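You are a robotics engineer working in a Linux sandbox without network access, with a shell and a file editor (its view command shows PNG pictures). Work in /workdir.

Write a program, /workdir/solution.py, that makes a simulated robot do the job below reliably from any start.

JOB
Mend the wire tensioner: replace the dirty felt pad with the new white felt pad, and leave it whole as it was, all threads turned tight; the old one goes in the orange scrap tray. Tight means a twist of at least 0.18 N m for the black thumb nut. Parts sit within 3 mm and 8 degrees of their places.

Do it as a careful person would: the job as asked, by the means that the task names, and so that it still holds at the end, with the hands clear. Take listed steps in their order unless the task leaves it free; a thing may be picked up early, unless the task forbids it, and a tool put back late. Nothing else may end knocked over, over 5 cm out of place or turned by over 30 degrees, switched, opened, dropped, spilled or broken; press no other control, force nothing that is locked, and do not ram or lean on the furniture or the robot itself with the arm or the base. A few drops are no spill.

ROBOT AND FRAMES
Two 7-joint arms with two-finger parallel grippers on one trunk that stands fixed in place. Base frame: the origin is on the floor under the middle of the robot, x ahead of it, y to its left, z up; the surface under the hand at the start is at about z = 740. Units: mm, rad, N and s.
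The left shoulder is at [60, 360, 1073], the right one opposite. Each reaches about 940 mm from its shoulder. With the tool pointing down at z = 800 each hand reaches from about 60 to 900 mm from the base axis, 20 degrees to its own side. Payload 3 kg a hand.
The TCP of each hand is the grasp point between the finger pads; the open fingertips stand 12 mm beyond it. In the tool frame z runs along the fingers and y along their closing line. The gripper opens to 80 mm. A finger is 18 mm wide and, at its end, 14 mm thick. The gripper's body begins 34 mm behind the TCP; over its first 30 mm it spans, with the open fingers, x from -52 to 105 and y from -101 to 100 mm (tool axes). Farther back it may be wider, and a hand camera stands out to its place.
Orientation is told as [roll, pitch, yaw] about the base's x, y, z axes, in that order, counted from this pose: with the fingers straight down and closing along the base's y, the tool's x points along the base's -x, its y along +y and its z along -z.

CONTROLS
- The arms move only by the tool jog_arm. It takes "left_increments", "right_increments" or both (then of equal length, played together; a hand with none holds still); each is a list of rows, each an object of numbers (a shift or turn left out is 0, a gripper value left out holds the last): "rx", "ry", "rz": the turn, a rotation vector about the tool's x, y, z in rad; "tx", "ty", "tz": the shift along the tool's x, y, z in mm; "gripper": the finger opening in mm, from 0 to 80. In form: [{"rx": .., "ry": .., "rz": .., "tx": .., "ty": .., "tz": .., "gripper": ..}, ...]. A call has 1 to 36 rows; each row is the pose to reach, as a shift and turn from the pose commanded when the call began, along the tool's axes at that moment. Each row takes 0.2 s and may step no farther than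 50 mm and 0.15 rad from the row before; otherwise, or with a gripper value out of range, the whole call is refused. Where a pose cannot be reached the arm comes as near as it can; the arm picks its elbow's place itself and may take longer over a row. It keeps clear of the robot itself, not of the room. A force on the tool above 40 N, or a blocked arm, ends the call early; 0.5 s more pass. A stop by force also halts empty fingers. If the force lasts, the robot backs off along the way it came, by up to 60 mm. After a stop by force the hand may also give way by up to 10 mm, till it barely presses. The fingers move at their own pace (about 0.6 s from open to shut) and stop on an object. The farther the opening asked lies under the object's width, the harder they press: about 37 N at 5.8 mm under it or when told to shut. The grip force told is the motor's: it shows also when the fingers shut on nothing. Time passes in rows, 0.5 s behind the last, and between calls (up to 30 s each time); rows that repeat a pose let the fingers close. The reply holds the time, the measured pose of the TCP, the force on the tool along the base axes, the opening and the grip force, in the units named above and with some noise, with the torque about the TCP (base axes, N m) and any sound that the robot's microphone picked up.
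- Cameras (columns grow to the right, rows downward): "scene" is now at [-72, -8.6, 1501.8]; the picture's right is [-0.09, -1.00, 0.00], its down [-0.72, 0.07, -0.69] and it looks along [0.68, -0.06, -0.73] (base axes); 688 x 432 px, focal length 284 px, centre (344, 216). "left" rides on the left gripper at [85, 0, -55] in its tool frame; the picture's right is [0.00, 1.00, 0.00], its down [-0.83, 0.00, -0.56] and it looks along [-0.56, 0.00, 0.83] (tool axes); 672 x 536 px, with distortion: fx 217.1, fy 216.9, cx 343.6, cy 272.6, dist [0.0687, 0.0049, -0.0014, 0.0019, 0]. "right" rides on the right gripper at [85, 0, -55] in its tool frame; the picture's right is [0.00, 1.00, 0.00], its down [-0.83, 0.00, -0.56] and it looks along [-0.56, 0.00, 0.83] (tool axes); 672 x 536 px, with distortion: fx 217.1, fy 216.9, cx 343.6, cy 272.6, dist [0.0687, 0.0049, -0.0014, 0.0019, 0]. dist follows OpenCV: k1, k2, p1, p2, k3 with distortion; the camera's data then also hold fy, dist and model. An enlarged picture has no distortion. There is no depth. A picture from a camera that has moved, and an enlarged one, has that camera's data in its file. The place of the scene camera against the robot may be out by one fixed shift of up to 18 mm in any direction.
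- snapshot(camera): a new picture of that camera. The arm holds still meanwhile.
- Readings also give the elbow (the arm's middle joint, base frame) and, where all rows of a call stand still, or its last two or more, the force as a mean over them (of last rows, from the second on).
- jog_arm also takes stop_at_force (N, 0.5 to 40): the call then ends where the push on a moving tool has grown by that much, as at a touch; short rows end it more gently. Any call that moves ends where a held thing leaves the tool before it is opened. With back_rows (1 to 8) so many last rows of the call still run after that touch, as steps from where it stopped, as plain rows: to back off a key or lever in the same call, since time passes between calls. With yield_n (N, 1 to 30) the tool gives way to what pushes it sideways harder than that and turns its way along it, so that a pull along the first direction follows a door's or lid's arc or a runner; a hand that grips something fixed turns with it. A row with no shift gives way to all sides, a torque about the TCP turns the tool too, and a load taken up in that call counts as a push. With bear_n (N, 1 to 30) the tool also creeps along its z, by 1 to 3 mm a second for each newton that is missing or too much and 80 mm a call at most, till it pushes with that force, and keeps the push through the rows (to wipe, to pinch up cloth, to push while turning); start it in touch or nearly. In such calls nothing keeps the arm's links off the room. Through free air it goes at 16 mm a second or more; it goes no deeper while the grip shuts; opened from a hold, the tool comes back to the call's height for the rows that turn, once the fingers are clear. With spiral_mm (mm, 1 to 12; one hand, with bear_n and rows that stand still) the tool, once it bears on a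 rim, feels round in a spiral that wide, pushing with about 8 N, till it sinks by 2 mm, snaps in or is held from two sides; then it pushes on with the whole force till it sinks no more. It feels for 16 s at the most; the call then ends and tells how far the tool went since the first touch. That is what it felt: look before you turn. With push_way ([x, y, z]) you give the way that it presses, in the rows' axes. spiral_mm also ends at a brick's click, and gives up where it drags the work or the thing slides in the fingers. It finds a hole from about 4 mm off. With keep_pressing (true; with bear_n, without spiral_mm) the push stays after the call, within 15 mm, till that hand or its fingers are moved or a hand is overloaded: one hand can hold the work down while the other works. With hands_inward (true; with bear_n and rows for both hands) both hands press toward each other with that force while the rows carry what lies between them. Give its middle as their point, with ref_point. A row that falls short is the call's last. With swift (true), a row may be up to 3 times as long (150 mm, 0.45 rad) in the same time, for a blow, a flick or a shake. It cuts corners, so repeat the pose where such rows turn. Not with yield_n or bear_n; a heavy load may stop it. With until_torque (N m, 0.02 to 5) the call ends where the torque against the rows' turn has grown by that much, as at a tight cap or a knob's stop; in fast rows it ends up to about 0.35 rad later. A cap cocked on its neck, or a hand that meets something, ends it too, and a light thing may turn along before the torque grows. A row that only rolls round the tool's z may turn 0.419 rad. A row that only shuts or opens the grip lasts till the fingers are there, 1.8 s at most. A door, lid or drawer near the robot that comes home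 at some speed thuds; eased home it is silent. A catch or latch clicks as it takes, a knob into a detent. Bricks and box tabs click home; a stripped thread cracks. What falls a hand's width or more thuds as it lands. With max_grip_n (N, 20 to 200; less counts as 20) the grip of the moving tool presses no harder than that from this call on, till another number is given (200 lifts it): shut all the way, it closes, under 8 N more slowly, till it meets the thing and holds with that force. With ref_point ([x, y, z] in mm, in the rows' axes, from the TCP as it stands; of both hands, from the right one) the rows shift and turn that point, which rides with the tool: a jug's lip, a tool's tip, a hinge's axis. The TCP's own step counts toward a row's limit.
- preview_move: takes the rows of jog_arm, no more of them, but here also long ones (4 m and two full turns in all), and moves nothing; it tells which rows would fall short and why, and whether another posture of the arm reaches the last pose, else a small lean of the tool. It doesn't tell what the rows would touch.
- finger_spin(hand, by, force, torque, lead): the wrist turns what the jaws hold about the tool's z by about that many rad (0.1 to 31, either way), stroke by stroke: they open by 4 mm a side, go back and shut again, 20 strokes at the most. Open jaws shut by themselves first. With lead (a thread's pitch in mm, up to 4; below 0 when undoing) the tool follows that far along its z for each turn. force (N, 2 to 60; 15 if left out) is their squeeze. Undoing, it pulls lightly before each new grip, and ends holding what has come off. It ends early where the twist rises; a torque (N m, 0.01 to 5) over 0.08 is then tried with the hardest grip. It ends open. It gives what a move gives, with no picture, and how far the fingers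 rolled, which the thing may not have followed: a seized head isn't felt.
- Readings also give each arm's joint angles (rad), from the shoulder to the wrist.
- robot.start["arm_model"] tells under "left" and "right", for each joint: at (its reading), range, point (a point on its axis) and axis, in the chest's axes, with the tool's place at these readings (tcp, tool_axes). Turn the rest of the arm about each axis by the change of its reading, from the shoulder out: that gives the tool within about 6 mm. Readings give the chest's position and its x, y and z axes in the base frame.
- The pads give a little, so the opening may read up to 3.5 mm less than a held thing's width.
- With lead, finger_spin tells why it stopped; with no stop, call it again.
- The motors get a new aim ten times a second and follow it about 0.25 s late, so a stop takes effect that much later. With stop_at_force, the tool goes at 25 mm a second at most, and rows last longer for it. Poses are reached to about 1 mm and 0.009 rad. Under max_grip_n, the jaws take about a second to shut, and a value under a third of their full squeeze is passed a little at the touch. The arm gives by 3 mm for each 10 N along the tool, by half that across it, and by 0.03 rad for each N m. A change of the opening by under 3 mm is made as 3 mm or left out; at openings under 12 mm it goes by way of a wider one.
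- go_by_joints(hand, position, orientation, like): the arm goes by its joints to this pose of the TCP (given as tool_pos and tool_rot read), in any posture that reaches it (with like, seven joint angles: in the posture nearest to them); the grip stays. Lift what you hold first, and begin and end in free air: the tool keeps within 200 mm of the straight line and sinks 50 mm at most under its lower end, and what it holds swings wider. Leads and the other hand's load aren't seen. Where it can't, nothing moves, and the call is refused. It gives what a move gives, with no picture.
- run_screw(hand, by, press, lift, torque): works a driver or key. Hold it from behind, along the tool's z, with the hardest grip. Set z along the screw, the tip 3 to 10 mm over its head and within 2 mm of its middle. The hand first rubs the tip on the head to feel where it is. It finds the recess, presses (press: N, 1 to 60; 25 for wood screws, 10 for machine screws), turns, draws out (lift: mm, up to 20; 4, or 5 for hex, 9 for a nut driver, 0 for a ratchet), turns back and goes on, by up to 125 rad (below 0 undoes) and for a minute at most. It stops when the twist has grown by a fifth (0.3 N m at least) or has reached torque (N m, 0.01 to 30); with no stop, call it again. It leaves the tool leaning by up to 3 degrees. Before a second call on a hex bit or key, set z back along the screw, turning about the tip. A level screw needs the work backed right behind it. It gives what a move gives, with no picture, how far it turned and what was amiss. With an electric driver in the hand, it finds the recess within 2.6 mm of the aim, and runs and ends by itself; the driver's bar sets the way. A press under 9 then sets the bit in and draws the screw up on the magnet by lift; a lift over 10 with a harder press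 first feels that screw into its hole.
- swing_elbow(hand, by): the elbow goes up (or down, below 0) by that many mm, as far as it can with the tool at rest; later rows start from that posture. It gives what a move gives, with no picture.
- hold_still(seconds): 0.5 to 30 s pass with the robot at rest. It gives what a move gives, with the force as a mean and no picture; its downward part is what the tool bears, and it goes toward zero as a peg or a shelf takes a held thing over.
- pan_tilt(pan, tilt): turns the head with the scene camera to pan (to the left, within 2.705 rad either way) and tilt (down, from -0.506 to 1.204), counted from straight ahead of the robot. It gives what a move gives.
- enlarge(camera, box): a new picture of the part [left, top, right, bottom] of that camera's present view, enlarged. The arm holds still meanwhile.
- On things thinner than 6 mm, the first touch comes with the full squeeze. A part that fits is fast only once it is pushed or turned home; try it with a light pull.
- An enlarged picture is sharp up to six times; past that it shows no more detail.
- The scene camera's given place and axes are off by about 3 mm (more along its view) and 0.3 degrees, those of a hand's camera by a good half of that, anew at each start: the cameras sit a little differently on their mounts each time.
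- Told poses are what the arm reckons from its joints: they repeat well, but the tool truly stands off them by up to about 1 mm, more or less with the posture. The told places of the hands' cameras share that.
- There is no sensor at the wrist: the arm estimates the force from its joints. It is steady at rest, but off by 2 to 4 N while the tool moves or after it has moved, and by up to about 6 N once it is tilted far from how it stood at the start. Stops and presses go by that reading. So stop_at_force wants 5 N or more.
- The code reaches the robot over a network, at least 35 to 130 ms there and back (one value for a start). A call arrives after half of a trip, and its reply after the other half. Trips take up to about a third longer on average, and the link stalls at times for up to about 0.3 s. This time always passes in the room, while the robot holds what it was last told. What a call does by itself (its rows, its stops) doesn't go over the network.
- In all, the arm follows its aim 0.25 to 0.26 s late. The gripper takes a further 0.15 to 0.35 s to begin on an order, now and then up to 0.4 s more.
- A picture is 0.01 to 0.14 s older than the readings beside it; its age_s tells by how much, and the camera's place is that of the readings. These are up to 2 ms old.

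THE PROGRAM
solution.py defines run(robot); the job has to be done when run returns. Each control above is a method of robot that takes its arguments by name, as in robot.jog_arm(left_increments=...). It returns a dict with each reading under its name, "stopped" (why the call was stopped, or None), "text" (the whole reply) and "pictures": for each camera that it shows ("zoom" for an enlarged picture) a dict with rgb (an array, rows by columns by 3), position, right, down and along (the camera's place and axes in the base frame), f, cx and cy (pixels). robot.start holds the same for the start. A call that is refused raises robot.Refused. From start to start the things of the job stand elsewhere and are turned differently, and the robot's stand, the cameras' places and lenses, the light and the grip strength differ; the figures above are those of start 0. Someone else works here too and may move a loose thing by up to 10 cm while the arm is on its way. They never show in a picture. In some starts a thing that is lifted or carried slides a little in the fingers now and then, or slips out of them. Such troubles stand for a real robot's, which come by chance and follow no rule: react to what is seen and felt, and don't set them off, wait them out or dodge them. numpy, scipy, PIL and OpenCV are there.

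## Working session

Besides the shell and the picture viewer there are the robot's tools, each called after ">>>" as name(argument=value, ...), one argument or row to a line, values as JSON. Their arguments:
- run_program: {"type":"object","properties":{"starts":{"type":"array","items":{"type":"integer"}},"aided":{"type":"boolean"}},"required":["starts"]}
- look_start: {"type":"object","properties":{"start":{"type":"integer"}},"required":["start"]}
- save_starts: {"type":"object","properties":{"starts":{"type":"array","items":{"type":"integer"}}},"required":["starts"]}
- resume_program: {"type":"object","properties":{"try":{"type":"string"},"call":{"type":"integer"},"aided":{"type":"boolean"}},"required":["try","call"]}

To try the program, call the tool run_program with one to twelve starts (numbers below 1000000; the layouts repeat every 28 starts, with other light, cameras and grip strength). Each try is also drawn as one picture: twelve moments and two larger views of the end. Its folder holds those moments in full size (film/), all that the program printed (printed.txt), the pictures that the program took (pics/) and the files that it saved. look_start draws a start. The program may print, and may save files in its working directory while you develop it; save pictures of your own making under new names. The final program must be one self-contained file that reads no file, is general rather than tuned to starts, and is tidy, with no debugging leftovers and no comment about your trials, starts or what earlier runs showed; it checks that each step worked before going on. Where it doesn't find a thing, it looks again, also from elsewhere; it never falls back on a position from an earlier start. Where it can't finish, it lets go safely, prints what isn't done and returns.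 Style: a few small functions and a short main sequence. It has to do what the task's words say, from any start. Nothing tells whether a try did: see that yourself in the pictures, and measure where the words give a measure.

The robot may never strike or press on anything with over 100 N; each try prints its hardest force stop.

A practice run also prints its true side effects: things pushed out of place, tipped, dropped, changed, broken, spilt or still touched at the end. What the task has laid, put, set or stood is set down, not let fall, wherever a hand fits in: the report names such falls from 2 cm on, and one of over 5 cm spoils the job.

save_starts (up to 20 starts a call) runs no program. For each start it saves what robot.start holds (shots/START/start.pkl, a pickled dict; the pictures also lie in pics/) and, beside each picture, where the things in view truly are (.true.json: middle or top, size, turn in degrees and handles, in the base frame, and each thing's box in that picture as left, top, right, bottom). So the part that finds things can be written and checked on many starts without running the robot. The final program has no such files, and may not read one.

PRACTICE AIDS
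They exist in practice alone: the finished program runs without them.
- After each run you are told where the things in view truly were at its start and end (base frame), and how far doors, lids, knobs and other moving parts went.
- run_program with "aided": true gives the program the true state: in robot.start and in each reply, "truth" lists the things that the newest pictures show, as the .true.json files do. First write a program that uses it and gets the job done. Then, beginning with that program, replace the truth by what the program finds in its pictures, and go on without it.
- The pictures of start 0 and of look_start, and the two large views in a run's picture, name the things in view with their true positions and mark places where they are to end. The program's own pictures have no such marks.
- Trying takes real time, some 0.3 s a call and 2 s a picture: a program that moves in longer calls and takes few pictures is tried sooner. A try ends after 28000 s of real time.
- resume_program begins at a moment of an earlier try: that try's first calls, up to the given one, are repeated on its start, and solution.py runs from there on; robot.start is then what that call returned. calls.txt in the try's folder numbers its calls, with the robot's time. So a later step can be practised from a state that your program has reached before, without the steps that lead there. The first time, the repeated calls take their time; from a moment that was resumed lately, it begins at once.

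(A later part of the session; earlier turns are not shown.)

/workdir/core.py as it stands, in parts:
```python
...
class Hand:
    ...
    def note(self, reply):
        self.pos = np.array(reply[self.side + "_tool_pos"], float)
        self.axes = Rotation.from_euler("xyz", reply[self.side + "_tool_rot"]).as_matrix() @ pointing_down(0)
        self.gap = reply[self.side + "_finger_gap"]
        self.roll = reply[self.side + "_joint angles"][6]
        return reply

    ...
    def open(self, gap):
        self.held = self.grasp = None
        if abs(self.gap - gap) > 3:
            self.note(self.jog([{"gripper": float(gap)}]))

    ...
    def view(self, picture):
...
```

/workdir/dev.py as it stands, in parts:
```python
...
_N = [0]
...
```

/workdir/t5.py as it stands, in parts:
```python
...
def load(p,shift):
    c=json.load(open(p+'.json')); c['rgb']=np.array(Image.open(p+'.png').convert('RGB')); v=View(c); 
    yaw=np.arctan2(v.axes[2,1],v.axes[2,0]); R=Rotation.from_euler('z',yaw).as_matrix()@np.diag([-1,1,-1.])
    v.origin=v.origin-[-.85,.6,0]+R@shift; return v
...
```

```bash
cd /workdir; cat dev.py; cat mont.py; ls runs; cat shots/0/pics/000_scene.true.json | head -c 5000
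```

```text
# ---------------------------------------------------------------- development logging
import pickle as _pk, sys as _sys, re as _re, traceback as _tb
_LOG = []
_N = [0]
class _Spy:
    def __init__(s, r):
        s._r = r; s.start = r.start; s.Refused = r.Refused
    def __getattr__(s, name):
        f = getattr(s._r, name)
        def call(**k):
            _N[0] += 1
            rep = f(**k)
            side = k.get('hand') or k.get('camera') or ('left' if 'left_increments' in k else 'right')
            extra = [l for l in rep['text'].split('\n') if not _re.match(r'(right_|left_|chest|head|time_s|left joints|right joints|stopped|[\d.]+ times)', l)]
            opts = {a: b for a, b in k.items() if not a.endswith('increments') and a not in ('hand', 'camera', 'box')}
            fr = _sys._getframe(1); names = []
            while fr and fr.f_code.co_name not in ('run', '_core_run', 'attempt'):
                if fr.f_code.co_name not in ('jog', 'move', '<genexpr>'): names.append(fr.f_code.co_name)
                fr = fr.f_back
            print(f"  #{_N[0]} {rep['time_s']} {name[:4]} {'<'.join(names[:4])} {side[0]} {rep[side+'_tool_pos']} y{rep[side+'_tool_rot'][2]} gap {rep[side+'_finger_gap']} g{rep[side+'_grip_force']} {opts or ''} {('STOP ' + _re.sub(r'stopped in row|the commanded.*', '', rep['stopped'])[:70]) if rep['stopped'] else ''} {extra or ''}")
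            if rep.get('pictures'):
                _LOG.append(dict(n=_N[0], side=side, who=names, pic=next(iter(rep['pictures'].values())), pos=rep[side+'_tool_pos'], rot=rep[side+'_tool_rot'], gap=rep[side+'_finger_gap'], truth=rep.get('truth')))
            return rep
        return call
def _truth(name):
    for t in (_LOG[-1]['truth'] or []) if _LOG else []:
        if t['name'] == name and 'centre' in t: return f"TRUE {t['centre']} tilt {t['tilt']} z{t['foot_top_z']}"
    return ''
_fit, _mp, _mpost, _view = fit_edges, measure_part, measure_post, Hand.view
_SH = [0]
def fit_edges(*a, **k):
    pose, share = _fit(*a, **k); _SH[0] = (pose, share); return pose, share
def measure_part(views, part, guess, *a, **k):
    r = _mp(views, part, guess, *a, **k); pose, share = _SH[0]
    print(f"     part {part.name} {'ok' if r else 'NO'} {np.round(pose.foot,2)} d{np.round(pose.foot-guess.foot,2)} tilt {np.degrees(np.arccos(np.clip(pose.axis[2],-1,1))):.1f} share {share:.2f} col {colour_share(views[-1],part,pose):.2f}", _truth(part.name))
    if _LOG: _LOG[-1].setdefault('fits', []).append((part.name, pose.foot, pose.axis, share, bool(r)))
    return r
def measure_post(view, stack, guess, *a, **k):
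    r = _mpost(view, stack, guess, *a, **k); pose, share = _SH[0]
    print(f"     post n{len(stack)} {'ok' if r is not None else 'NO'} {np.round(pose.foot,2)} d{np.round(pose.foot-guess,2)} share {share:.2f}", _truth('pink wear disc'))
    if _LOG: _LOG[-1].setdefault('fits', []).append(('post', pose.foot, [p.name for p in stack], share, r is not None))
    return r
def _view2(self, picture):
    if _LOG: _LOG[-1].update(mount=self.mount, bench=self.bench_colour, held=self.held and self.held.name)
    return _view(self, picture)
Hand.view = _view2
_core_run = run
def run(robot):
    try:
        _core_run(_Spy(robot))
    except Exception:
        _tb.print_exc(file=_sys.stdout)
    for d in _LOG:
        d['pic'] = dict(d['pic'], rgb=cv2.imencode('.jpg', np.ascontiguousarray(d['pic']['rgb']), [cv2.IMWRITE_JPEG_QUALITY, 97, cv2.IMWRITE_JPEG_SAMPLING_FACTOR, cv2.IMWRITE_JPEG_SAMPLING_FACTOR_444])[1])
    _pk.dump(_LOG, open('log.pkl', 'wb'))
import sys
from PIL import Image, ImageDraw
def mont(files,out,cols=3,scale=1.0):
    ims=[Image.open(f).convert('RGB') for f in files]
    w=max(i.width for i in ims); h=max(i.height for i in ims)
    M=Image.new('RGB',(w*min(cols,len(ims)),h*((len(ims)+cols-1)//cols)))
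    for k,i in enumerate(ims):
        ImageDraw.Draw(i).text((3,3),'/'.join(files[k].split('/')[-3::2]),fill=(255,0,255))
        M.paste(i,(w*(k%cols),h*(k//cols)))
    if scale!=1: M=M.resize((int(M.width*scale),int(M.height*scale)),Image.LANCZOS)
    M.save(out)
if __name__=='__main__':
    mont(sys.argv[3:],'/workdir/pics/m.png',int(sys.argv[1]),float(sys.argv[2]))
003_start0
004_start0
005_start0
006_start0
007_start0
008_start0
009_start0
010_start0
011_start0
011_start12
011_start3
011_start8
{"time_s": 0.0, "things": [{"name": "tensioner plate", "centre": [633.0, 72.0, 777.0], "size": [200.0, 90.0, 75.0], "yaw": -41.0, "tilt": 0, "foot_top_z": [740.0, 815.0], "box": [271, 200, 326, 246]}, {"name": "pink wear disc", "centre": [603.0, 98.0, 770.0], "size": [34.0, 34.0, 8.0], "yaw": -41.0, "tilt": 0, "foot_top_z": [766.0, 774.0]}, {"name": "white felt pad", "centre": [641.0, 258.0, 750.0], "size": [38.0, 38.0, 9.0], "yaw": -100.0, "tilt": 0, "foot_top_z": [746.0, 755.0], "box": [242, 219, 254, 228]}, {"name": "brass pressure disc", "centre": [603.0, 98.0, 787.0], "size": [34.0, 34.0, 9.0], "yaw": -41.0, "tilt": 0, "foot_top_z": [783.0, 792.0], "box": [286, 217, 296, 225]}, {"name": "red spring bush", "centre": [603.0, 98.0, 799.0], "size": [20.0, 20.0, 14.0], "yaw": -41.0, "tilt": 0, "foot_top_z": [792.0, 806.0]}, {"name": "large wire pulley", "centre": [665.0, 66.0, 774.0], "size": [42.0, 42.0, 12.0], "yaw": -41.0, "tilt": 0, "foot_top_z": [768.0, 780.0], "box": [295, 205, 307, 216]}, {"name": "small wire pulley", "centre": [676.0, 11.0, 774.0], "size": [30.0, 30.0, 12.0], "yaw": -41.0, "tilt": 0, "foot_top_z": [768.0, 780.0], "box": [312, 204, 320, 211]}, {"name": "black thumb nut", "centre": [603.0, 98.0, 813.0], "size": [26.0, 26.0, 14.0], "yaw": -41.0, "tilt":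 0, "foot_top_z": [806.0, 820.0], "box": [286, 212, 294, 219]}, {"name": "blue axle cap", "centre": [665.0, 66.0, 788.0], "size": [16.0, 16.0, 14.0], "yaw": -41.0, "tilt": 0, "foot_top_z": [781.0, 795.0]}, {"name": "blue axle cap", "centre": [676.0, 11.0, 788.0], "size": [16.0, 16.0, 14.0], "yaw": -41.0, "tilt": 0, "foot_top_z": [781.0, 795.0]}, {"name": "dirty felt pad", "centre": [603.0, 98.0, 778.0], "size": [38.0, 38.0, 9.0], "yaw": -41.0, "tilt": 0, "foot_top_z": [774.0, 783.0]}, {"name": "orange scrap tray", "top": [646.0, -287.0, 744.0], "size": [120.0, 100.0], "yaw": -71.0}, {"name": "spares board", "centre": [641.0, 258.0, 743.0], "size": [140.0, 140.0, 6.0], "yaw": -100.0, "tilt": 0, "foot_top_z": [740.0, 746.0], "box": [223, 210, 272, 241]}, {"name": "orange scrap tray", "centre": [646.0, -287.0, 751.0], "size": [130.0, 110.0, 22.0], "yaw": -71.0, "tilt": 0, "foot_top_z": [740.0, 762.0], "box": [375, 196, 418, 227]}, {"name": "tensioner leaflet", "centre": [910.0, -26.0, 873.0], "size": [420.0, 193.0, 265.0], "yaw": -91.0, "tilt": 0, "foot_top_z": [740.0, 1005.0], "box": [263, 109, 374, 191]}, {"name": "blue work t-shirt", "centre": [919.0, -391.0, 786.0], "corners": [[999.0, -296.0, 745.0], [872.0, -273.0, 749.0], [831.0, -477.0, 808.0], [1014.0, -493.0, 755.0]], "top_z": 881.0, "own_corners": [[1017.0, -434.0, 742.0], [985.0, -416.0, 741.0], [1016.0, -351.0, 770.0], [1015.0, -366.0, 744.0]], "lies_open": 0.12, "neck": [860.0, -369.0, 818.0], "box": [378, 141, 435, 182]}]}
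```

```bash
cd /workdir; sed -n 280,560p core.py
```

```text
    """Move a pose till edges(pose, view) lie on the edges in the views.

    `spread` (mm) and `tilt` (rad) say how sure the guess is; `offsets` are tried first, in the last view.
    Returns the pose and the share of the outline that was found."""
    pose, share = guess, 0.0
    if offsets is not None:
        pose = Pose(guess.foot + best_offset(views[-1], *edges(guess, views[-1]), offsets)[0], guess.axis)
    sureness = np.r_[np.broadcast_to(spread, 3), [tilt] * 3] ** -2.0
    for reach in (2.0, 1.5, 1.0, 0.7, 0.5, 0.5):
        slopes, misses, contrasts = [], [], []
        for view in views:
            points, tangents = edges(pose, view)
            if len(points) < 8:
                return pose, 0.0
            motions = np.array([np.broadcast_to(way, points.shape) for way in np.eye(3)]
                               + [np.cross(way, points - pose.foot) for way in np.eye(3)])
            moved = (view.project(points + 0.001 * motions) - view.project(points)) / 0.001
            slopes.append((moved * view.normals(points, tangents)).sum(-1).T / view.scale(points))
            miss, contrast = edge_offsets(view, points, tangents, reach)
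            misses.append(miss)
            contrasts.append(contrast)
        slopes, misses, contrasts = np.vstack(slopes), np.concatenate(misses), np.concatenate(contrasts)
        to_guess, step = np.r_[guess.foot - pose.foot, np.cross(pose.axis, guess.axis)], np.zeros(6)
        for _ in range(8):
            weight = 4 * np.clip(contrasts / 0.8, 0, 1) ** 2 / (1 + ((misses - slopes @ step) / (0.25 * reach)) ** 2) ** 2
            step = np.linalg.solve(slopes.T @ (slopes * weight[:, None]) + np.diag(sureness),
                                   slopes.T @ (weight * misses) + sureness * to_guess)
        pose = Pose(pose.foot + step[:3], Rotation.from_rotvec(step[3:]).apply(pose.axis))
        share = np.mean((np.abs(misses - slopes @ step) < 0.3) & (contrasts > 0.25))
    return pose, share


def colour_share(view, part, pose):
    """How much of the part's upper face is pictured in its colour."""
    across = np.linalg.svd(pose.axis[None])[2][1:]
    angle = np.linspace(0, 2 * np.pi, 24, endpoint=False)
    ring = np.c_[np.cos(angle), np.sin(angle)] @ across
    face = pose.foot + pose.axis * part.height + ring * part.radius * np.array([0.6, 0.7, 0.8])[:, None, None]
    return view.has_colour(face, part.colour).mean()


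def measure_part(views, part, guess, spread, tilt=1e-4, offsets=None, solids=()):
    """The part's pose near the guess, or None if the views don't show it there."""
    pose, share = fit_edges(views, lambda at, view: outline(part, at, view, solids), guess, spread, tilt, offsets)
    return pose if share > 0.55 and colour_share(views[-1], part, pose) > 0.3 else None


def seat_of(part, post):
    return Pose(post + UP * part.seat, UP)


def measure_post(view, stack, guess, spread, cover=None):
    """The foot of the post that carries the stack, perhaps under one more part, or None."""
    def edges(pose, _):
        solids = {part: cylinder(part, seat_of(part, pose.foot)) for part in [POST, *stack]}
        if cover:
            solids[cover] = cylinder(cover, seat_of(cover, pose.foot), 9.0 * (cover is NUT))
        lines = [outline(part, seat_of(part, pose.foot), view, [solids[other] for other in solids if other is not part])
                 for part in [POST, *stack]]
        return tuple(np.vstack(column) for column in zip(*lines))

    pose, share = fit_edges([view], edges, Pose(guess, UP), (8, 8, spread), offsets=grid(np.eye(3), (10, 10, 0)))
    return pose.foot if share > 0.55 else None


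# ---------------------------------------------------------------- moving a hand

def pointing_down(yaw):
    """The tool's axes (columns) with the fingers straight down."""
    return turned(yaw) @ np.diag([-1.0, 1.0, -1.0])


def finger_reach(opening, depth):
    """How far out a finger reaches along its closing line, at a depth along the tool's z."""
    return opening / 2 + 14 + np.clip(-depth - 3, 0, 40)


def clearance(points, tcp, yaw, opening):
    """How near the fingers and the gripper's body come, sideways, to any of the points that they could touch."""
    x, y, depth = ((points - tcp) @ pointing_down(yaw)).T
    fingers = np.maximum(np.abs(x) - 10, np.abs(y) - finger_reach(opening, depth))[depth < FINGERTIP + 0.5]
    body = np.maximum(np.maximum(-52 - x, x - 105), np.abs(y) - 101)[depth < -30]
    return min(fingers.min(initial=np.inf), body.min(initial=np.inf))


class Hand:
    """One arm with its gripper and camera."""

    def __init__(self, robot, side):
        self.robot, self.side = robot, side
        self.outward = 1 if side == "left" else -1
        self.arm = robot.start["arm_model"][side]
        self.mount, self.bench_colour = CAMERA_MOUNT, None
        self.held = self.grasp = None
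        self.note(robot.start)
        self.aim, self.aim_axes = self.pos, self.axes
        self.wide, self.wide_axes = self.view(robot.start["pictures"][side]), self.axes

    def note(self, reply):
        self.pos = np.array(reply[self.side + "_tool_pos"], float)
        self.axes = Rotation.from_euler("xyz", reply[self.side + "_tool_rot"]).as_matrix() @ pointing_down(0)
        self.gap = reply[self.side + "_finger_gap"]
        self.roll = reply[self.side + "_joint angles"][6]
        return reply

    @property
    def yaw(self):
        """The hand's turn about the vertical, counted the way that its wrist is wound."""
        reach = self.pos - self.arm["point"][0]
        rough = np.arctan2(reach[1], reach[0]) + self.roll * np.sign(self.arm["axis"][6][2])
        exact = np.arctan2(-self.axes[0, 1], self.axes[1, 1])
        return rough + (exact - rough + np.pi) % (2 * np.pi) - np.pi

    def rebase(self, reply):
        """Take the measured pose for the commanded one."""
        self.note(reply)
        self.aim, self.aim_axes = self.pos, self.axes
        return reply["stopped"]

    def jog(self, rows, **options):
        return self.robot.jog_arm(**{self.side + "_increments": rows}, **options)

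    def move(self, target, axes=None, step=35.0, **options):
        """Go straight to a pose; returns why the move was stopped, or None."""
        axes = self.aim_axes if axes is None else axes
        shift = self.aim_axes.T @ (target - self.aim)
        turn = Rotation.from_matrix(self.aim_axes.T @ axes).as_rotvec()
        count = int(np.ceil(max(np.linalg.norm(shift) / step, np.linalg.norm(turn) / 0.13, 1)))
        if count > 35:
            halfway = self.aim_axes @ Rotation.from_rotvec(turn / 2).as_matrix()
            return (self.move((self.aim + target) / 2, halfway, step, **options)
                    or self.move(target, axes, step, **options))
        rows = [dict(zip(("tx", "ty", "tz", "rx", "ry", "rz"), (np.r_[shift, turn] * k / count).tolist()))
                for k in [*range(1, count + 1), count]]
        reply = self.note(self.jog(rows, **options))
        if reply["stopped"] or np.linalg.norm(self.pos - target) > 2:
            self.rebase(reply)
        else:
            self.aim = (target + self.pos) / 2
            self.aim_axes = Rotation.from_matrix([axes, self.axes]).mean().as_matrix()
        self.check_hold()
        return reply["stopped"]

    def go(self, target, yaw=None, step=35.0):
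        """A move through free air that has to arrive, with the fingers pointing down."""
        yaw = self.yaw if yaw is None else yaw
        if abs(yaw - self.yaw) > 2.5:
            self.go(self.aim, (yaw + self.yaw) / 2)
        for _ in range(2):
            stopped = self.move(target, pointing_down(yaw), step)
            if np.linalg.norm(self.pos - target) < 2:
                return
        raise Trouble(f"the {self.side} hand did not reach {np.round(target)}: {stopped}")

    def align(self, target, yaw):
        """Go to a place and trim the hand till it stands closely over it."""
        for _ in range(4):
            self.go(target, yaw)
            if np.linalg.norm((self.pos - target)[:2]) < 0.4:
                break

    def rise(self, height=CARRY_HEIGHT):
        if self.pos[2] < height - 2:
            self.go(flat(*self.aim[:2], height), step=15.0)

    def travel(self, target, yaw):
        """Go over the things on the bench to a place; below the carrying height, go down to it by feel."""
        self.rise()
        self.go(flat(*target[:2], max(target[2], CARRY_HEIGHT)), yaw)
        if target[2] < CARRY_HEIGHT and not self.lower(target[2], 5.0):
            raise Trouble(f"something is in the way of the {self.side} hand")

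    def lower(self, height, step, force=7.0):
        """Go straight down till something is felt; returns whether the hand got to that height."""
        target = flat(*self.aim[:2], height)
        for _ in range(3):
            before = self.pos[2]
            if not self.move(target, pointing_down(self.yaw), step, stop_at_force=force):
                return True
            if before - self.pos[2] < 1.0:
                break
            step = min(step, 1.0)
        return False

    def open(self, gap):
        self.held = self.grasp = None
        if abs(self.gap - gap) > 3:
            self.note(self.jog([{"gripper": float(gap)}]))

    def grip(self, part):
        reply = self.note(self.jog([{"gripper": 0.0}], max_grip_n=20 if part.soft else 35))
        if reply["stopped"]:
            self.rebase(reply)
        self.held = part
        self.check_hold()

    def carry(self, pose):
        """Remember the held part's pose, in the tool frame."""
        self.grasp = Pose((pose.foot - self.pos) @ self.axes, pose.axis @ self.axes)

    def carried(self):
        return Pose(self.pos + self.axes @ self.grasp.foot, self.axes @ self.grasp.axis)

    def check_hold(self):
        part = self.held
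        if part and not -(12 if part.soft else 4) < self.gap - 2 * part.radius < 2:
            self.held = self.grasp = None
            raise Trouble(f"the {part.name} is not in the {self.side} hand")

    def spin(self, angle, **options):
        """Turn the nut along its thread; returns why the turning stopped, or an empty text."""
        return self.rebase(self.robot.finger_spin(hand=self.side, by=angle, lead=float(np.sign(angle) * PITCH),
                                                  **options)) or ""

    def view(self, picture):
        pos, axes, gap = self.pos, self.axes, self.gap

        def fingers(points):
            x, y, depth = np.moveaxis((points - pos) @ axes, -1, 0)
            return ((np.abs(x) < 10) & (depth < FINGERTIP) & (np.abs(y) < finger_reach(gap, depth))
                    & (np.abs(y) > gap / 2 - 0.5 + np.maximum(-depth - 10, 0) / 2))
        return View(picture, pos + axes @ self.mount, [fingers], self.bench_colour)

    def look(self):
        """A wide picture."""
        return self.view(self.note(self.robot.snapshot(camera=self.side))["pictures"][self.side])

    def zoom(self, point, half_size):
        """An enlarged picture of what lies within half_size of a point."""
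        spot = self.wide.origin + self.wide_axes @ ((point - self.pos) @ self.axes - self.mount)
        half = max(half_size * self.wide.scale(spot[None]), 40) * np.array([1.25, 1.0])
        size = np.array(self.wide.rgb.shape[1::-1])
        middle = np.clip(self.wide.project(spot), half, size - half)
        reply = self.robot.enlarge(camera=self.side, box=np.r_[middle - half, middle + half].astype(int).tolist())
        return self.view(self.note(reply)["pictures"]["zoom"])

    def calibrate(self):
        """Find where the camera sits on the hand, from how it sees the finger pads."""
        self.open(60)
        view = self.zoom(self.pos, 42)
        ends = np.array([(np.array(edge) + [0, self.gap / 2, 0]) * [1, sign, 1]
                         for sign in (-1, 1) for edge in PAD_EDGES]) @ self.axes.T
        points = np.linspace(ends[:, 0], ends[:, 1], 12).reshape(-1, 3)
        tangents = np.tile(ends[:, 1] - ends[:, 0], (12, 1))
        offsets = grid(view.axes * [[1], [1], [2]], (8, 8, 4))
        pose, share = fit_edges([view], lambda at, _: (at.foot + points, tangents), Pose(self.pos, UP), 10,
                                offsets=offsets)
        if share < 0.7:
            raise Trouble(f"the {self.side} camera does not show the fingers clearly")
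        self.mount = self.mount - (pose.foot - self.pos) @ self.axes

    def rest(self):
        self.rise()
        self.travel(flat(480, 420 * self.outward, BENCH + 260), 0.0)


# ---------------------------------------------------------------- what is where on the bench

def patch(middle, heading, size, height):
    """Points that cover the top of a flat rectangular thing."""
    x, y = np.meshgrid(*(np.linspace(-side / 2, side / 2, int(side / 8) + 2) for side in size))
    return middle + np.c_[x.ravel(), y.ravel(), np.full(x.size, height)] @ turned(heading).T


def rim(top, radius):
    """Points round the top of a round thing."""
    angle = np.linspace(0, 2 * np.pi, 16, endpoint=False)
    return top + radius * np.c_[np.cos(angle), np.sin(angle), 0 * angle]


class Bench:
    """What is known of the things on the bench, and the looks that keep it true."""

    def __init__(self):
        self.post = self.heading = self.tray = self.board = None
        self.stack = [WEAR_DISC, OLD_PAD, BRASS_DISC, BUSH, NUT]
        self.places = {}
        self.post_level = {}

    def survey(self, hand):
        """Yield wide pictures of the bench from one viewpoint after another."""
```

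>>> run_program(
  starts=[0],
  aided=true,
)

```text
start 0: the program ran to its end; ended at 5 s after 3 calls; force stops 0; side effects: none; picture: runs/012_start0/film.png
truly, at the start (base frame, mm): tensioner plate middle [633.0, 72.0, 777.0], turned -41.0 degrees; pink wear disc middle [603.0, 98.0, 770.0], turned -41.0 degrees; white felt pad middle [641.0, 258.0, 750.0], turned -100.0 degrees; brass pressure disc middle [603.0, 98.0, 787.0], turned -41.0 degrees; red spring bush middle [603.0, 98.0, 799.0], turned -41.0 degrees; large wire pulley middle [665.0, 66.0, 774.0], turned -41.0 degrees; small wire pulley middle [676.0, 11.0, 774.0], turned -41.0 degrees; black thumb nut middle [603.0, 98.0, 813.0], turned -41.0 degrees; blue axle cap middle [665.0, 66.0, 788.0], turned -41.0 degrees; blue axle cap middle [676.0, 11.0, 788.0], turned -41.0 degrees; dirty felt pad middle [603.0, 98.0, 778.0], turned -41.0 degrees; orange scrap tray top [646.0, -287.0, 744.0], turned -71.0 degrees; spares board middle [641.0, 258.0, 743.0], turned -100.0 degrees; orange scrap tray middle [646.0, -287.0, 751.0], turned -71.0 degrees; tensioner leaflet middle [910.0, -26.0, 873.0], turned -91.0 degrees; blue work t-shirt middle [919.0, -391.0, 786.0], its own corners (two of the hem, then the upper outer ends) [[1017.0, -434.0, 742.0], [985.0, -416.0, 741.0], [1016.0, -351.0, 770.0], [1015.0, -366.0, 744.0]], the middle of its top edge [860.0, -369.0, 818.0], 12% lying open
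truly, at the end (base frame, mm): tensioner plate middle [633.0, 72.0, 777.0], turned -41.0 degrees; pink wear disc middle [603.0, 98.0, 770.0], turned -41.0 degrees; white felt pad middle [641.0, 258.0, 750.0], turned -100.0 degrees; brass pressure disc middle [603.0, 98.0, 787.0], turned -41.0 degrees; red spring bush middle [603.0, 98.0, 799.0], turned -41.0 degrees; large wire pulley middle [665.0, 66.0, 774.0], turned -41.0 degrees; small wire pulley middle [676.0, 11.0, 774.0], turned -41.0 degrees; black thumb nut middle [603.0, 98.0, 813.0], turned -41.0 degrees; blue axle cap middle [665.0, 66.0, 788.0], turned -41.0 degrees; blue axle cap middle [676.0, 11.0, 788.0], turned -41.0 degrees; dirty felt pad middle [603.0, 98.0, 778.0], turned -41.0 degrees; orange scrap tray top [646.0, -287.0, 744.0], turned -71.0 degrees; orange scrap tray middle [646.0, -287.0, 751.0], turned -71.0 degrees; spares board middle [641.0, 258.0, 743.0], turned -100.0 degrees
  #1 2.4 jog_ go<travel<rest r [479.3, -420.4, 1000.0] y0.0 gap 80.1 g0.0   
  #2 5.2 jog_ go<travel<survey<get_ready l [489.8, 60.3, 1099.7] y0.0 gap 80.1 g0.0   
Traceback (most recent call last):
  File "solution.py", line 943, in run
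    _core_run(_Spy(robot))
    ~~~~~~~~~^^^^^^^^^^^^^
  File "solution.py", line 889, in run
    attempt(step, bench, hand, part)
    ~~~~~~~^^^^^^^^^^^^^^^^^^^^^^^^^
  File "solution.py", line 865, in attempt
    return step(bench, hand, part)
  File "solution.py", line 873, in get_ready
    for _ in bench.survey(hand):
             ~~~~~~~~~~~~^^^^^^
  File "solution.py", line 563, in survey
    view = hand.look()
  File "solution.py", line 505, in look
    return self.view(self.note(self.robot.snapshot(camera=self.side))["pictures"][self.side])
                               ~~~~~~~~~~~~~~~~~~~^^^^^^^^^^^^^^^^^^
  File "solution.py", line 913, in call
    print(f"  #{_N[0]} {rep['time_s']} {name[:4]} {'<'.join(names[:4])} {side[0]} {rep[side+'_tool_pos']} y{rep[side+'_tool_rot'][2]} gap {rep[side+'_finger_gap']} g{rep[side+'_grip_force']} {opts or ''} {('STOP ' + _re.sub(r'stopped in row|the commanded.*', '', rep['stopped'])[:70]) if rep['stopped'] else ''} {extra or ''}")
                        ~~~^^^^^^^^^^
KeyError: 'time_s'
```

```bash
cd /workdir; cat base.py | head -90; cat exp9.py | head -60
```

```text
import numpy as np, pickle
from scipy.spatial.transform import Rotation as Rot
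R0=np.diag([-1.,1.,-1.])
def rot_of(rpy): return Rot.from_euler('xyz',rpy).as_matrix()@R0
class Arm:
    def __init__(s,robot,side):
        s.r=robot; s.side=side; s.note(robot.start)
    def note(s,rep):
        s.last=rep
        s.p=np.array(rep[s.side+'_tool_pos']); s.R=rot_of(rep[s.side+'_tool_rot']); s.gap=rep[s.side+'_finger_gap']
        return rep
    def jog(s,rows,**k):
        return s.note(s.r.jog_arm(**{s.side+'_increments':rows},**k))
    def rows(s,p,R=None,grip=None,step=40,turn=0.13):
        d=s.R.T@(np.array(p)-s.p)
        w=np.zeros(3) if R is None else Rot.from_matrix(s.R.T@R).as_rotvec()
        n=int(max(1,np.ceil(np.linalg.norm(d)/step),np.ceil(np.linalg.norm(w)/turn)))
        out=[]
        for i in range(1,n+1):
            t=i/n
            r=dict(zip(('tx','ty','tz','rx','ry','rz'),map(float,np.r_[d*t,w*t])))
            if grip is not None: r['gripper']=float(grip)
            out.append(r)
        return out
    def go(s,p,R=None,grip=None,step=40,**k):
        rep=s.jog(s.rows(p,R,grip,step),**k)
        print('go',np.round(p,1),'->',s.p,rep[s.side+'_tool_rot'],rep[s.side+'_ft_force'],s.gap,rep['stopped'])
        return rep
def truth(rep,name):
    t=rep['truth']
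    if isinstance(t,dict): t=t.get('things',t)
    for x in t:
        if x['name']==name and 'centre' in x: return x
def short(rep,side='left'):
    import re
    keep=[l for l in rep['text'].split('\n') if not re.match(r'(right_|left_|chest|head|time_s|left joints|right joints)',l)]
    return f"t={rep['time_s']} p={rep[side+'_tool_pos']} r={rep[side+'_tool_rot']} F={rep[side+'_ft_force']} M={rep[side+'_moment']} gap={rep[side+'_finger_gap']} g={rep[side+'_grip_force']} stop={rep['stopped']} {keep}"
def settle(a,p,R,tol=0.2,n=5):
    for i in range(n):
        rows=a.rows(p,R); rep=a.jog(rows+[rows[-1]])
        e=a.p-p; er=Rot.from_matrix(a.R@R.T).as_rotvec()
        print('   settle',i,np.round(e,2),np.round(er,4))
        if np.linalg.norm(e)<tol: break
    return rep
def zoom(a,p,half=30):
    cam_p=a.p+a.R@np.array([85,0,-55.])
    d=a.R.T@(np.array(p)-cam_p)
    z=d@[-0.563,0,0.8265]; u=343.6+217*d[1]/z; v=272.6+217*(d@[-0.8265,0,-0.563])/z
    h=max(217*half/z,45)
    return a.r.enlarge(camera=a.side,box=[int(u-h*1.25),int(v-h),int(u+h*1.25),int(v+h)])
def run(robot):
    data=[]
    def keep(tag,a,r):
        p=r['pictures'].get('zoom') or r['pictures'][a.side]
        data.append(dict(tag=tag,side=a.side,pic=p,pos=a.p.copy(),rot=a.R.copy(),gap=a.gap,truth=r['truth']))
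    def mv(a,p,R,grip=None):
        rows=a.rows(p,R,grip); a.jog(rows+[rows[-1]]*2)
    arms=[Arm(robot,'left'),Arm(robot,'right')]
    for a,y in zip(arms,(370,-450)):
        keep('fingers',a,robot.enlarge(camera=a.side,box=[200,300,488,420]))
        mv(a,[480,y,1000],rot_of([0,0,0]))
    for a,y in zip(arms,(370,-450)):
        mv(a,[500,np.sign(y)*60,980],rot_of([0,0,0]))
        r=robot.snapshot(camera=a.side); keep('survey',a,r)
        keep('fingers',a,robot.enlarge(camera=a.side,box=[200,300,488,420]))
        nut=np.array(truth(r,'black thumb nut')['centre'])
        for yaw,z in [(0,850),(0,822),(-1.5*np.sign(y),850),(-1.5*np.sign(y),822),(0.8*np.sign(y),850)]:
            mv(a,[a.p[0],a.p[1],max(a.p[2],850)],a.R)
            mv(a,[nut[0],nut[1],850],rot_of([0,0,yaw]))
            mv(a,[nut[0],nut[1],z],rot_of([0,0,yaw]))
            keep('stack',a,zoom(a,nut-[0,0,18],38))
        keep('fingers',a,robot.enlarge(camera=a.side,box=[200,300,488,420]))
        keep('wide',a,robot.snapshot(camera=a.side))
        mv(a,[nut[0],nut[1],950],rot_of([0,0,0]))
        mv(a,[480,y,1000],rot_of([0,0,0]))
    pickle.dump(data,open('data.pkl','wb'))
```

```bash
cd /workdir; python3 -c "
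import pickle, numpy as np
from scipy.spatial.transform import Rotation as R
for s in (0,3):
  D=pickle.load(open(f'runs/011_start{s}/data.pkl','rb'))
  for d in D:
    p=d['pic']
    if d['side']=='left':
      A=np.array([p['right'],p['down'],p['along']])
      print(d['tag'],np.round((np.array(p['position'])-d['pos'])@d['rot'],2), np.round(A@d['rot'],4).ravel(), p['position'], p['right'])
print(p.keys())
"
```

```text
fingers [ 85.9   0.6 -55. ] [ 6.000e-04  1.000e+00 -7.000e-04 -8.265e-01  0.000e+00 -5.630e-01
 -5.630e-01  9.000e-04  8.265e-01] [ 506.3  373.4 1048.3] [-6.e-04  1.e+00  7.e-04]
survey [ 86.    0.6 -55. ] [ 6.000e-04  1.000e+00 -5.000e-04 -8.267e-01  3.000e-04 -5.627e-01
 -5.627e-01  7.000e-04  8.267e-01] [ 414.    60.8 1035.1] [-6.e-04  1.e+00  5.e-04]
fingers [ 86.    0.6 -55. ] [ 6.000e-04  1.000e+00 -4.000e-04 -8.267e-01  4.000e-04 -5.627e-01
 -5.627e-01  6.000e-04  8.267e-01] [ 414.    60.8 1035.1] [-6.e-04  1.e+00  4.e-04]
stack [ 86.    0.8 -55. ] [ 4.000e-04  1.000e+00 -4.000e-04 -8.265e-01  1.000e-04 -5.630e-01
 -5.630e-01  6.000e-04  8.265e-01] [517.   99.1 904.8] [-4.e-04  1.e+00  4.e-04]
stack [ 86.    0.8 -54.8] [-1.000e-04  1.000e+00 -5.000e-04 -8.265e-01 -3.000e-04 -5.630e-01
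 -5.630e-01  4.000e-04  8.265e-01] [517.2  98.9 876.9] [1.e-04 1.e+00 5.e-04]
stack [ 85.72  -0.65 -54.83] [ 8.000e-04  1.000e+00 -7.000e-04 -8.268e-01  4.000e-04 -5.626e-01
 -5.625e-01  1.100e-03  8.268e-01] [597.2 183.5 905.6] [ 0.9978  0.0666 -0.0043]
stack [ 85.73  -0.75 -55.13] [ 8.000e-04  1.000e+00 -9.000e-04 -8.270e-01  2.000e-04 -5.623e-01
 -5.622e-01  1.200e-03  8.270e-01] [596.9 183.3 876.3] [ 0.9978  0.0666 -0.0041]
stack [ 85.34   0.89 -54.9 ] [ 1.500e-03  1.000e+00  4.000e-04 -8.265e-01  1.500e-03 -5.630e-01
 -5.631e-01  6.000e-04  8.264e-01] [543.1  37.  905. ] [-0.7163  0.6978  0.0016]
fingers [ 85.34   0.89 -54.9 ] [ 1.500e-03  1.000e+00  4.000e-04 -8.265e-01  1.500e-03 -5.630e-01
 -5.631e-01  6.000e-04  8.264e-01] [543.1  37.  905. ] [-0.7163  0.6978  0.0016]
wide [ 85.34   0.89 -54.9 ] [ 1.300e-03  1.000e+00  4.000e-04 -8.264e-01  1.400e-03 -5.630e-01
 -5.631e-01  4.000e-04  8.264e-01] [543.1  37.  905. ] [-0.7162  0.6979  0.0016]
fingers [ 84.5   -0.67 -55.  ] [-2.000e-04  1.000e+00  1.500e-03 -8.269e-01  9.000e-04 -5.623e-01
 -5.623e-01 -1.400e-03  8.269e-01] [ 465.4  263.6 1068.5] [ 0.0022  1.     -0.0015]
survey [ 84.8   -0.17 -54.6 ] [ 2.000e-04  1.000e+00  2.200e-03 -8.268e-01  1.400e-03 -5.624e-01
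 -5.624e-01 -1.800e-03  8.268e-01] [ 416.    59.1 1034.9] [ 0.0018  1.     -0.0022]
fingers [ 84.8   -0.17 -54.6 ] [ 2.000e-04  1.000e+00  2.300e-03 -8.268e-01  1.500e-03 -5.625e-01
 -5.625e-01 -1.800e-03  8.268e-01] [ 416.    59.1 1034.9] [ 0.0018  1.     -0.0023]
stack [ 84.47  -0.37 -55.35] [-0.      1.      0.0017 -0.827   0.001  -0.5622 -0.5622 -0.0014  0.827 ] [642.9  53.6 906.2] [ 0.002   1.     -0.0017]
stack [ 84.8   -0.29 -54.9 ] [-1.400e-03  1.000e+00  2.400e-03 -8.266e-01  1.000e-04 -5.629e-01
 -5.629e-01 -2.900e-03  8.266e-01] [642.5  53.7 877.1] [ 1.4e-03  1.0e+00 -4.0e-04]
stack [ 84.7    0.53 -55.12] [-5.000e-04  1.000e+00 -1.000e-04 -8.263e-01 -5.000e-04 -5.633e-01
 -5.632e-01 -4.000e-04  8.262e-01] [721.  138.8 904.2] [9.976e-01 6.920e-02 1.000e-04]
stack [ 84.47   0.38 -55.21] [-7.0000e-04  1.0001e+00 -0.0000e+00 -8.2630e-01 -6.0000e-04 -5.6320e-01
 -5.6320e-01 -4.0000e-04  8.2620e-01] [722.1 138.2 878.1] [0.9977 0.069  0.002 ]
stack [ 84.88  -0.38 -55.03] [-7.000e-04  1.000e+00  6.000e-04 -8.274e-01 -2.000e-04 -5.616e-01
 -5.616e-01 -9.000e-04  8.274e-01] [668.   -8.2 904.8] [-0.7176  0.6965  0.0044]
fingers [ 84.95  -0.3  -55.03] [-7.000e-04  1.000e+00  6.000e-04 -8.274e-01 -2.000e-04 -5.616e-01
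 -5.615e-01 -9.000e-04  8.274e-01] [667.9  -8.2 904.8] [-0.7176  0.6965  0.0044]
wide [ 84.88  -0.38 -55.03] [-7.000e-04  1.000e+00  6.000e-04 -8.274e-01 -2.000e-04 -5.616e-01
 -5.615e-01 -9.000e-04  8.274e-01] [668.   -8.2 904.8] [-0.7176  0.6965  0.0044]
dict_keys(['position', 'right', 'down', 'along', 'f', 'cx', 'cy', 'fy', 'dist', 'model', 'age_s', 'rgb'])
```

```bash
cd /workdir; python3 - <<'E'
s=open('core.py').read()
s=s.replace('self.view(self.note(self.robot.snapshot(camera=self.side))["pictures"][self.side])','self.view(self.robot.snapshot(camera=self.side)["pictures"][self.side])')
s=s.replace('return self.view(self.note(reply)["pictures"]["zoom"])','return self.view(reply["pictures"]["zoom"])')
open('core.py','w').write(s)
s=open('dev.py').read()
s=s.replace("            rep = f(**k)\n","            out = f(**k)\n            if 'time_s' in out: _LAST.update(out)\n            rep = dict(_LAST, stopped=None); rep.update(out)\n            rep['pictures'] = out.get('pictures')\n")
s=s.replace("            return rep\n        return call","            return out\n        return call")
s=s.replace("_N = [0]\n","_N = [0]\n_LAST = {}\n")
s=s.replace("s._r = r; s.start","_LAST.update(r.start); s._r = r; s.start")
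s=s.replace("""            print(f"  #{_N[0]}""","""            if name in ('snapshot', 'enlarge'): extra = ''
            _log(f"  #{_N[0]}""")
s=s.replace('    print(f"     part','    _log(f"     part').replace('    print(f"     post','    _log(f"     post')
s=s.replace("class _Spy:","_TXT = []\ndef _log(*a): _TXT.append(' '.join(map(str, a)))\nimport builtins as _b\ndef print(*a, **k):\n    _log('>>', *a); _b.print(f'[#{_N[0]}]', *a, **k)\nclass _Spy:")
s=s.replace("    for d in _LOG:\n","    open('log.txt', 'w').write('\\n'.join(_TXT) + '\\n')\n    for d in _LOG:\n")
open('dev.py','w').write(s)
E
cat core.py dev.py > solution.py
```

```text
(no output)
```

>>> run_program(
  starts=[0],
  aided=true,
)

```text
start 0: the program ran to its end; ended at 443 s after 178 calls; force stops 0; side effects: none; picture: runs/013_start0/film.png
truly, at the start (base frame, mm): tensioner plate middle [633.0, 72.0, 777.0], turned -41.0 degrees; pink wear disc middle [603.0, 98.0, 770.0], turned -41.0 degrees; white felt pad middle [641.0, 258.0, 750.0], turned -100.0 degrees; brass pressure disc middle [603.0, 98.0, 787.0], turned -41.0 degrees; red spring bush middle [603.0, 98.0, 799.0], turned -41.0 degrees; large wire pulley middle [665.0, 66.0, 774.0], turned -41.0 degrees; small wire pulley middle [676.0, 11.0, 774.0], turned -41.0 degrees; black thumb nut middle [603.0, 98.0, 813.0], turned -41.0 degrees; blue axle cap middle [665.0, 66.0, 788.0], turned -41.0 degrees; blue axle cap middle [676.0, 11.0, 788.0], turned -41.0 degrees; dirty felt pad middle [603.0, 98.0, 778.0], turned -41.0 degrees; orange scrap tray top [646.0, -287.0, 744.0], turned -71.0 degrees; spares board middle [641.0, 258.0, 743.0], turned -100.0 degrees; orange scrap tray middle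 [646.0, -287.0, 751.0], turned -71.0 degrees; tensioner leaflet middle [910.0, -26.0, 873.0], turned -91.0 degrees; blue work t-shirt middle [919.0, -391.0, 786.0], its own corners (two of the hem, then the upper outer ends) [[1017.0, -434.0, 742.0], [985.0, -416.0, 741.0], [1016.0, -351.0, 770.0], [1015.0, -366.0, 744.0]], the middle of its top edge [860.0, -369.0, 818.0], 12% lying open
truly, at the end (base frame, mm): tensioner plate middle [633.0, 72.0, 777.0], turned -41.0 degrees; pink wear disc middle [603.0, 99.0, 770.0], turned -41.0 degrees; white felt pad middle [490.0, 244.0, 744.0], turned -93.0 degrees; brass pressure disc middle [439.0, 104.0, 744.0], turned -41.0 degrees; red spring bush middle [487.0, 56.0, 747.0], turned -38.0 degrees; large wire pulley middle [664.0, 66.0, 774.0], turned -41.0 degrees; small wire pulley middle [676.0, 11.0, 774.0], turned -41.0 degrees; black thumb nut middle [489.0, 155.0, 747.0], turned -35.0 degrees; blue axle cap middle [665.0, 66.0, 788.0], turned -41.0 degrees; blue axle cap middle [676.0, 11.0, 788.0], turned -41.0 degrees; dirty felt pad middle [650.0, -290.0, 748.0], turned -40.0 degrees; orange scrap tray top [646.0, -286.0, 744.0], turned -71.0 degrees; spares board middle [641.0, 258.0, 743.0], turned -100.0 degrees; orange scrap tray middle [646.0, -286.0, 751.0], turned -71.0 degrees
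[#123] put_on, white felt pad: the white felt pad is not between the fingers
[#138] put_on, white felt pad: the white felt pad sits badly in the fingers
[#157] put_on, white felt pad: the white felt pad is not between the fingers
[#164] put_on, white felt pad: the white felt pad is not between the fingers
[#171] put_on, white felt pad: the white felt pad is not between the fingers
[#178] put_on, white felt pad: the white felt pad is not between the fingers
Traceback (most recent call last):
  File "solution.py", line 953, in run
    _core_run(_Spy(robot))
    ~~~~~~~~~^^^^^^^^^^^^^
  File "solution.py", line 889, in run
    attempt(step, bench, hand, part)
    ~~~~~~~^^^^^^^^^^^^^^^^^^^^^^^^^
  File "solution.py", line 868, in attempt
    raise Trouble(f"{step.__name__} failed for the {part.name}")
<run_path>.Trouble: put_on failed for the white felt pad
```

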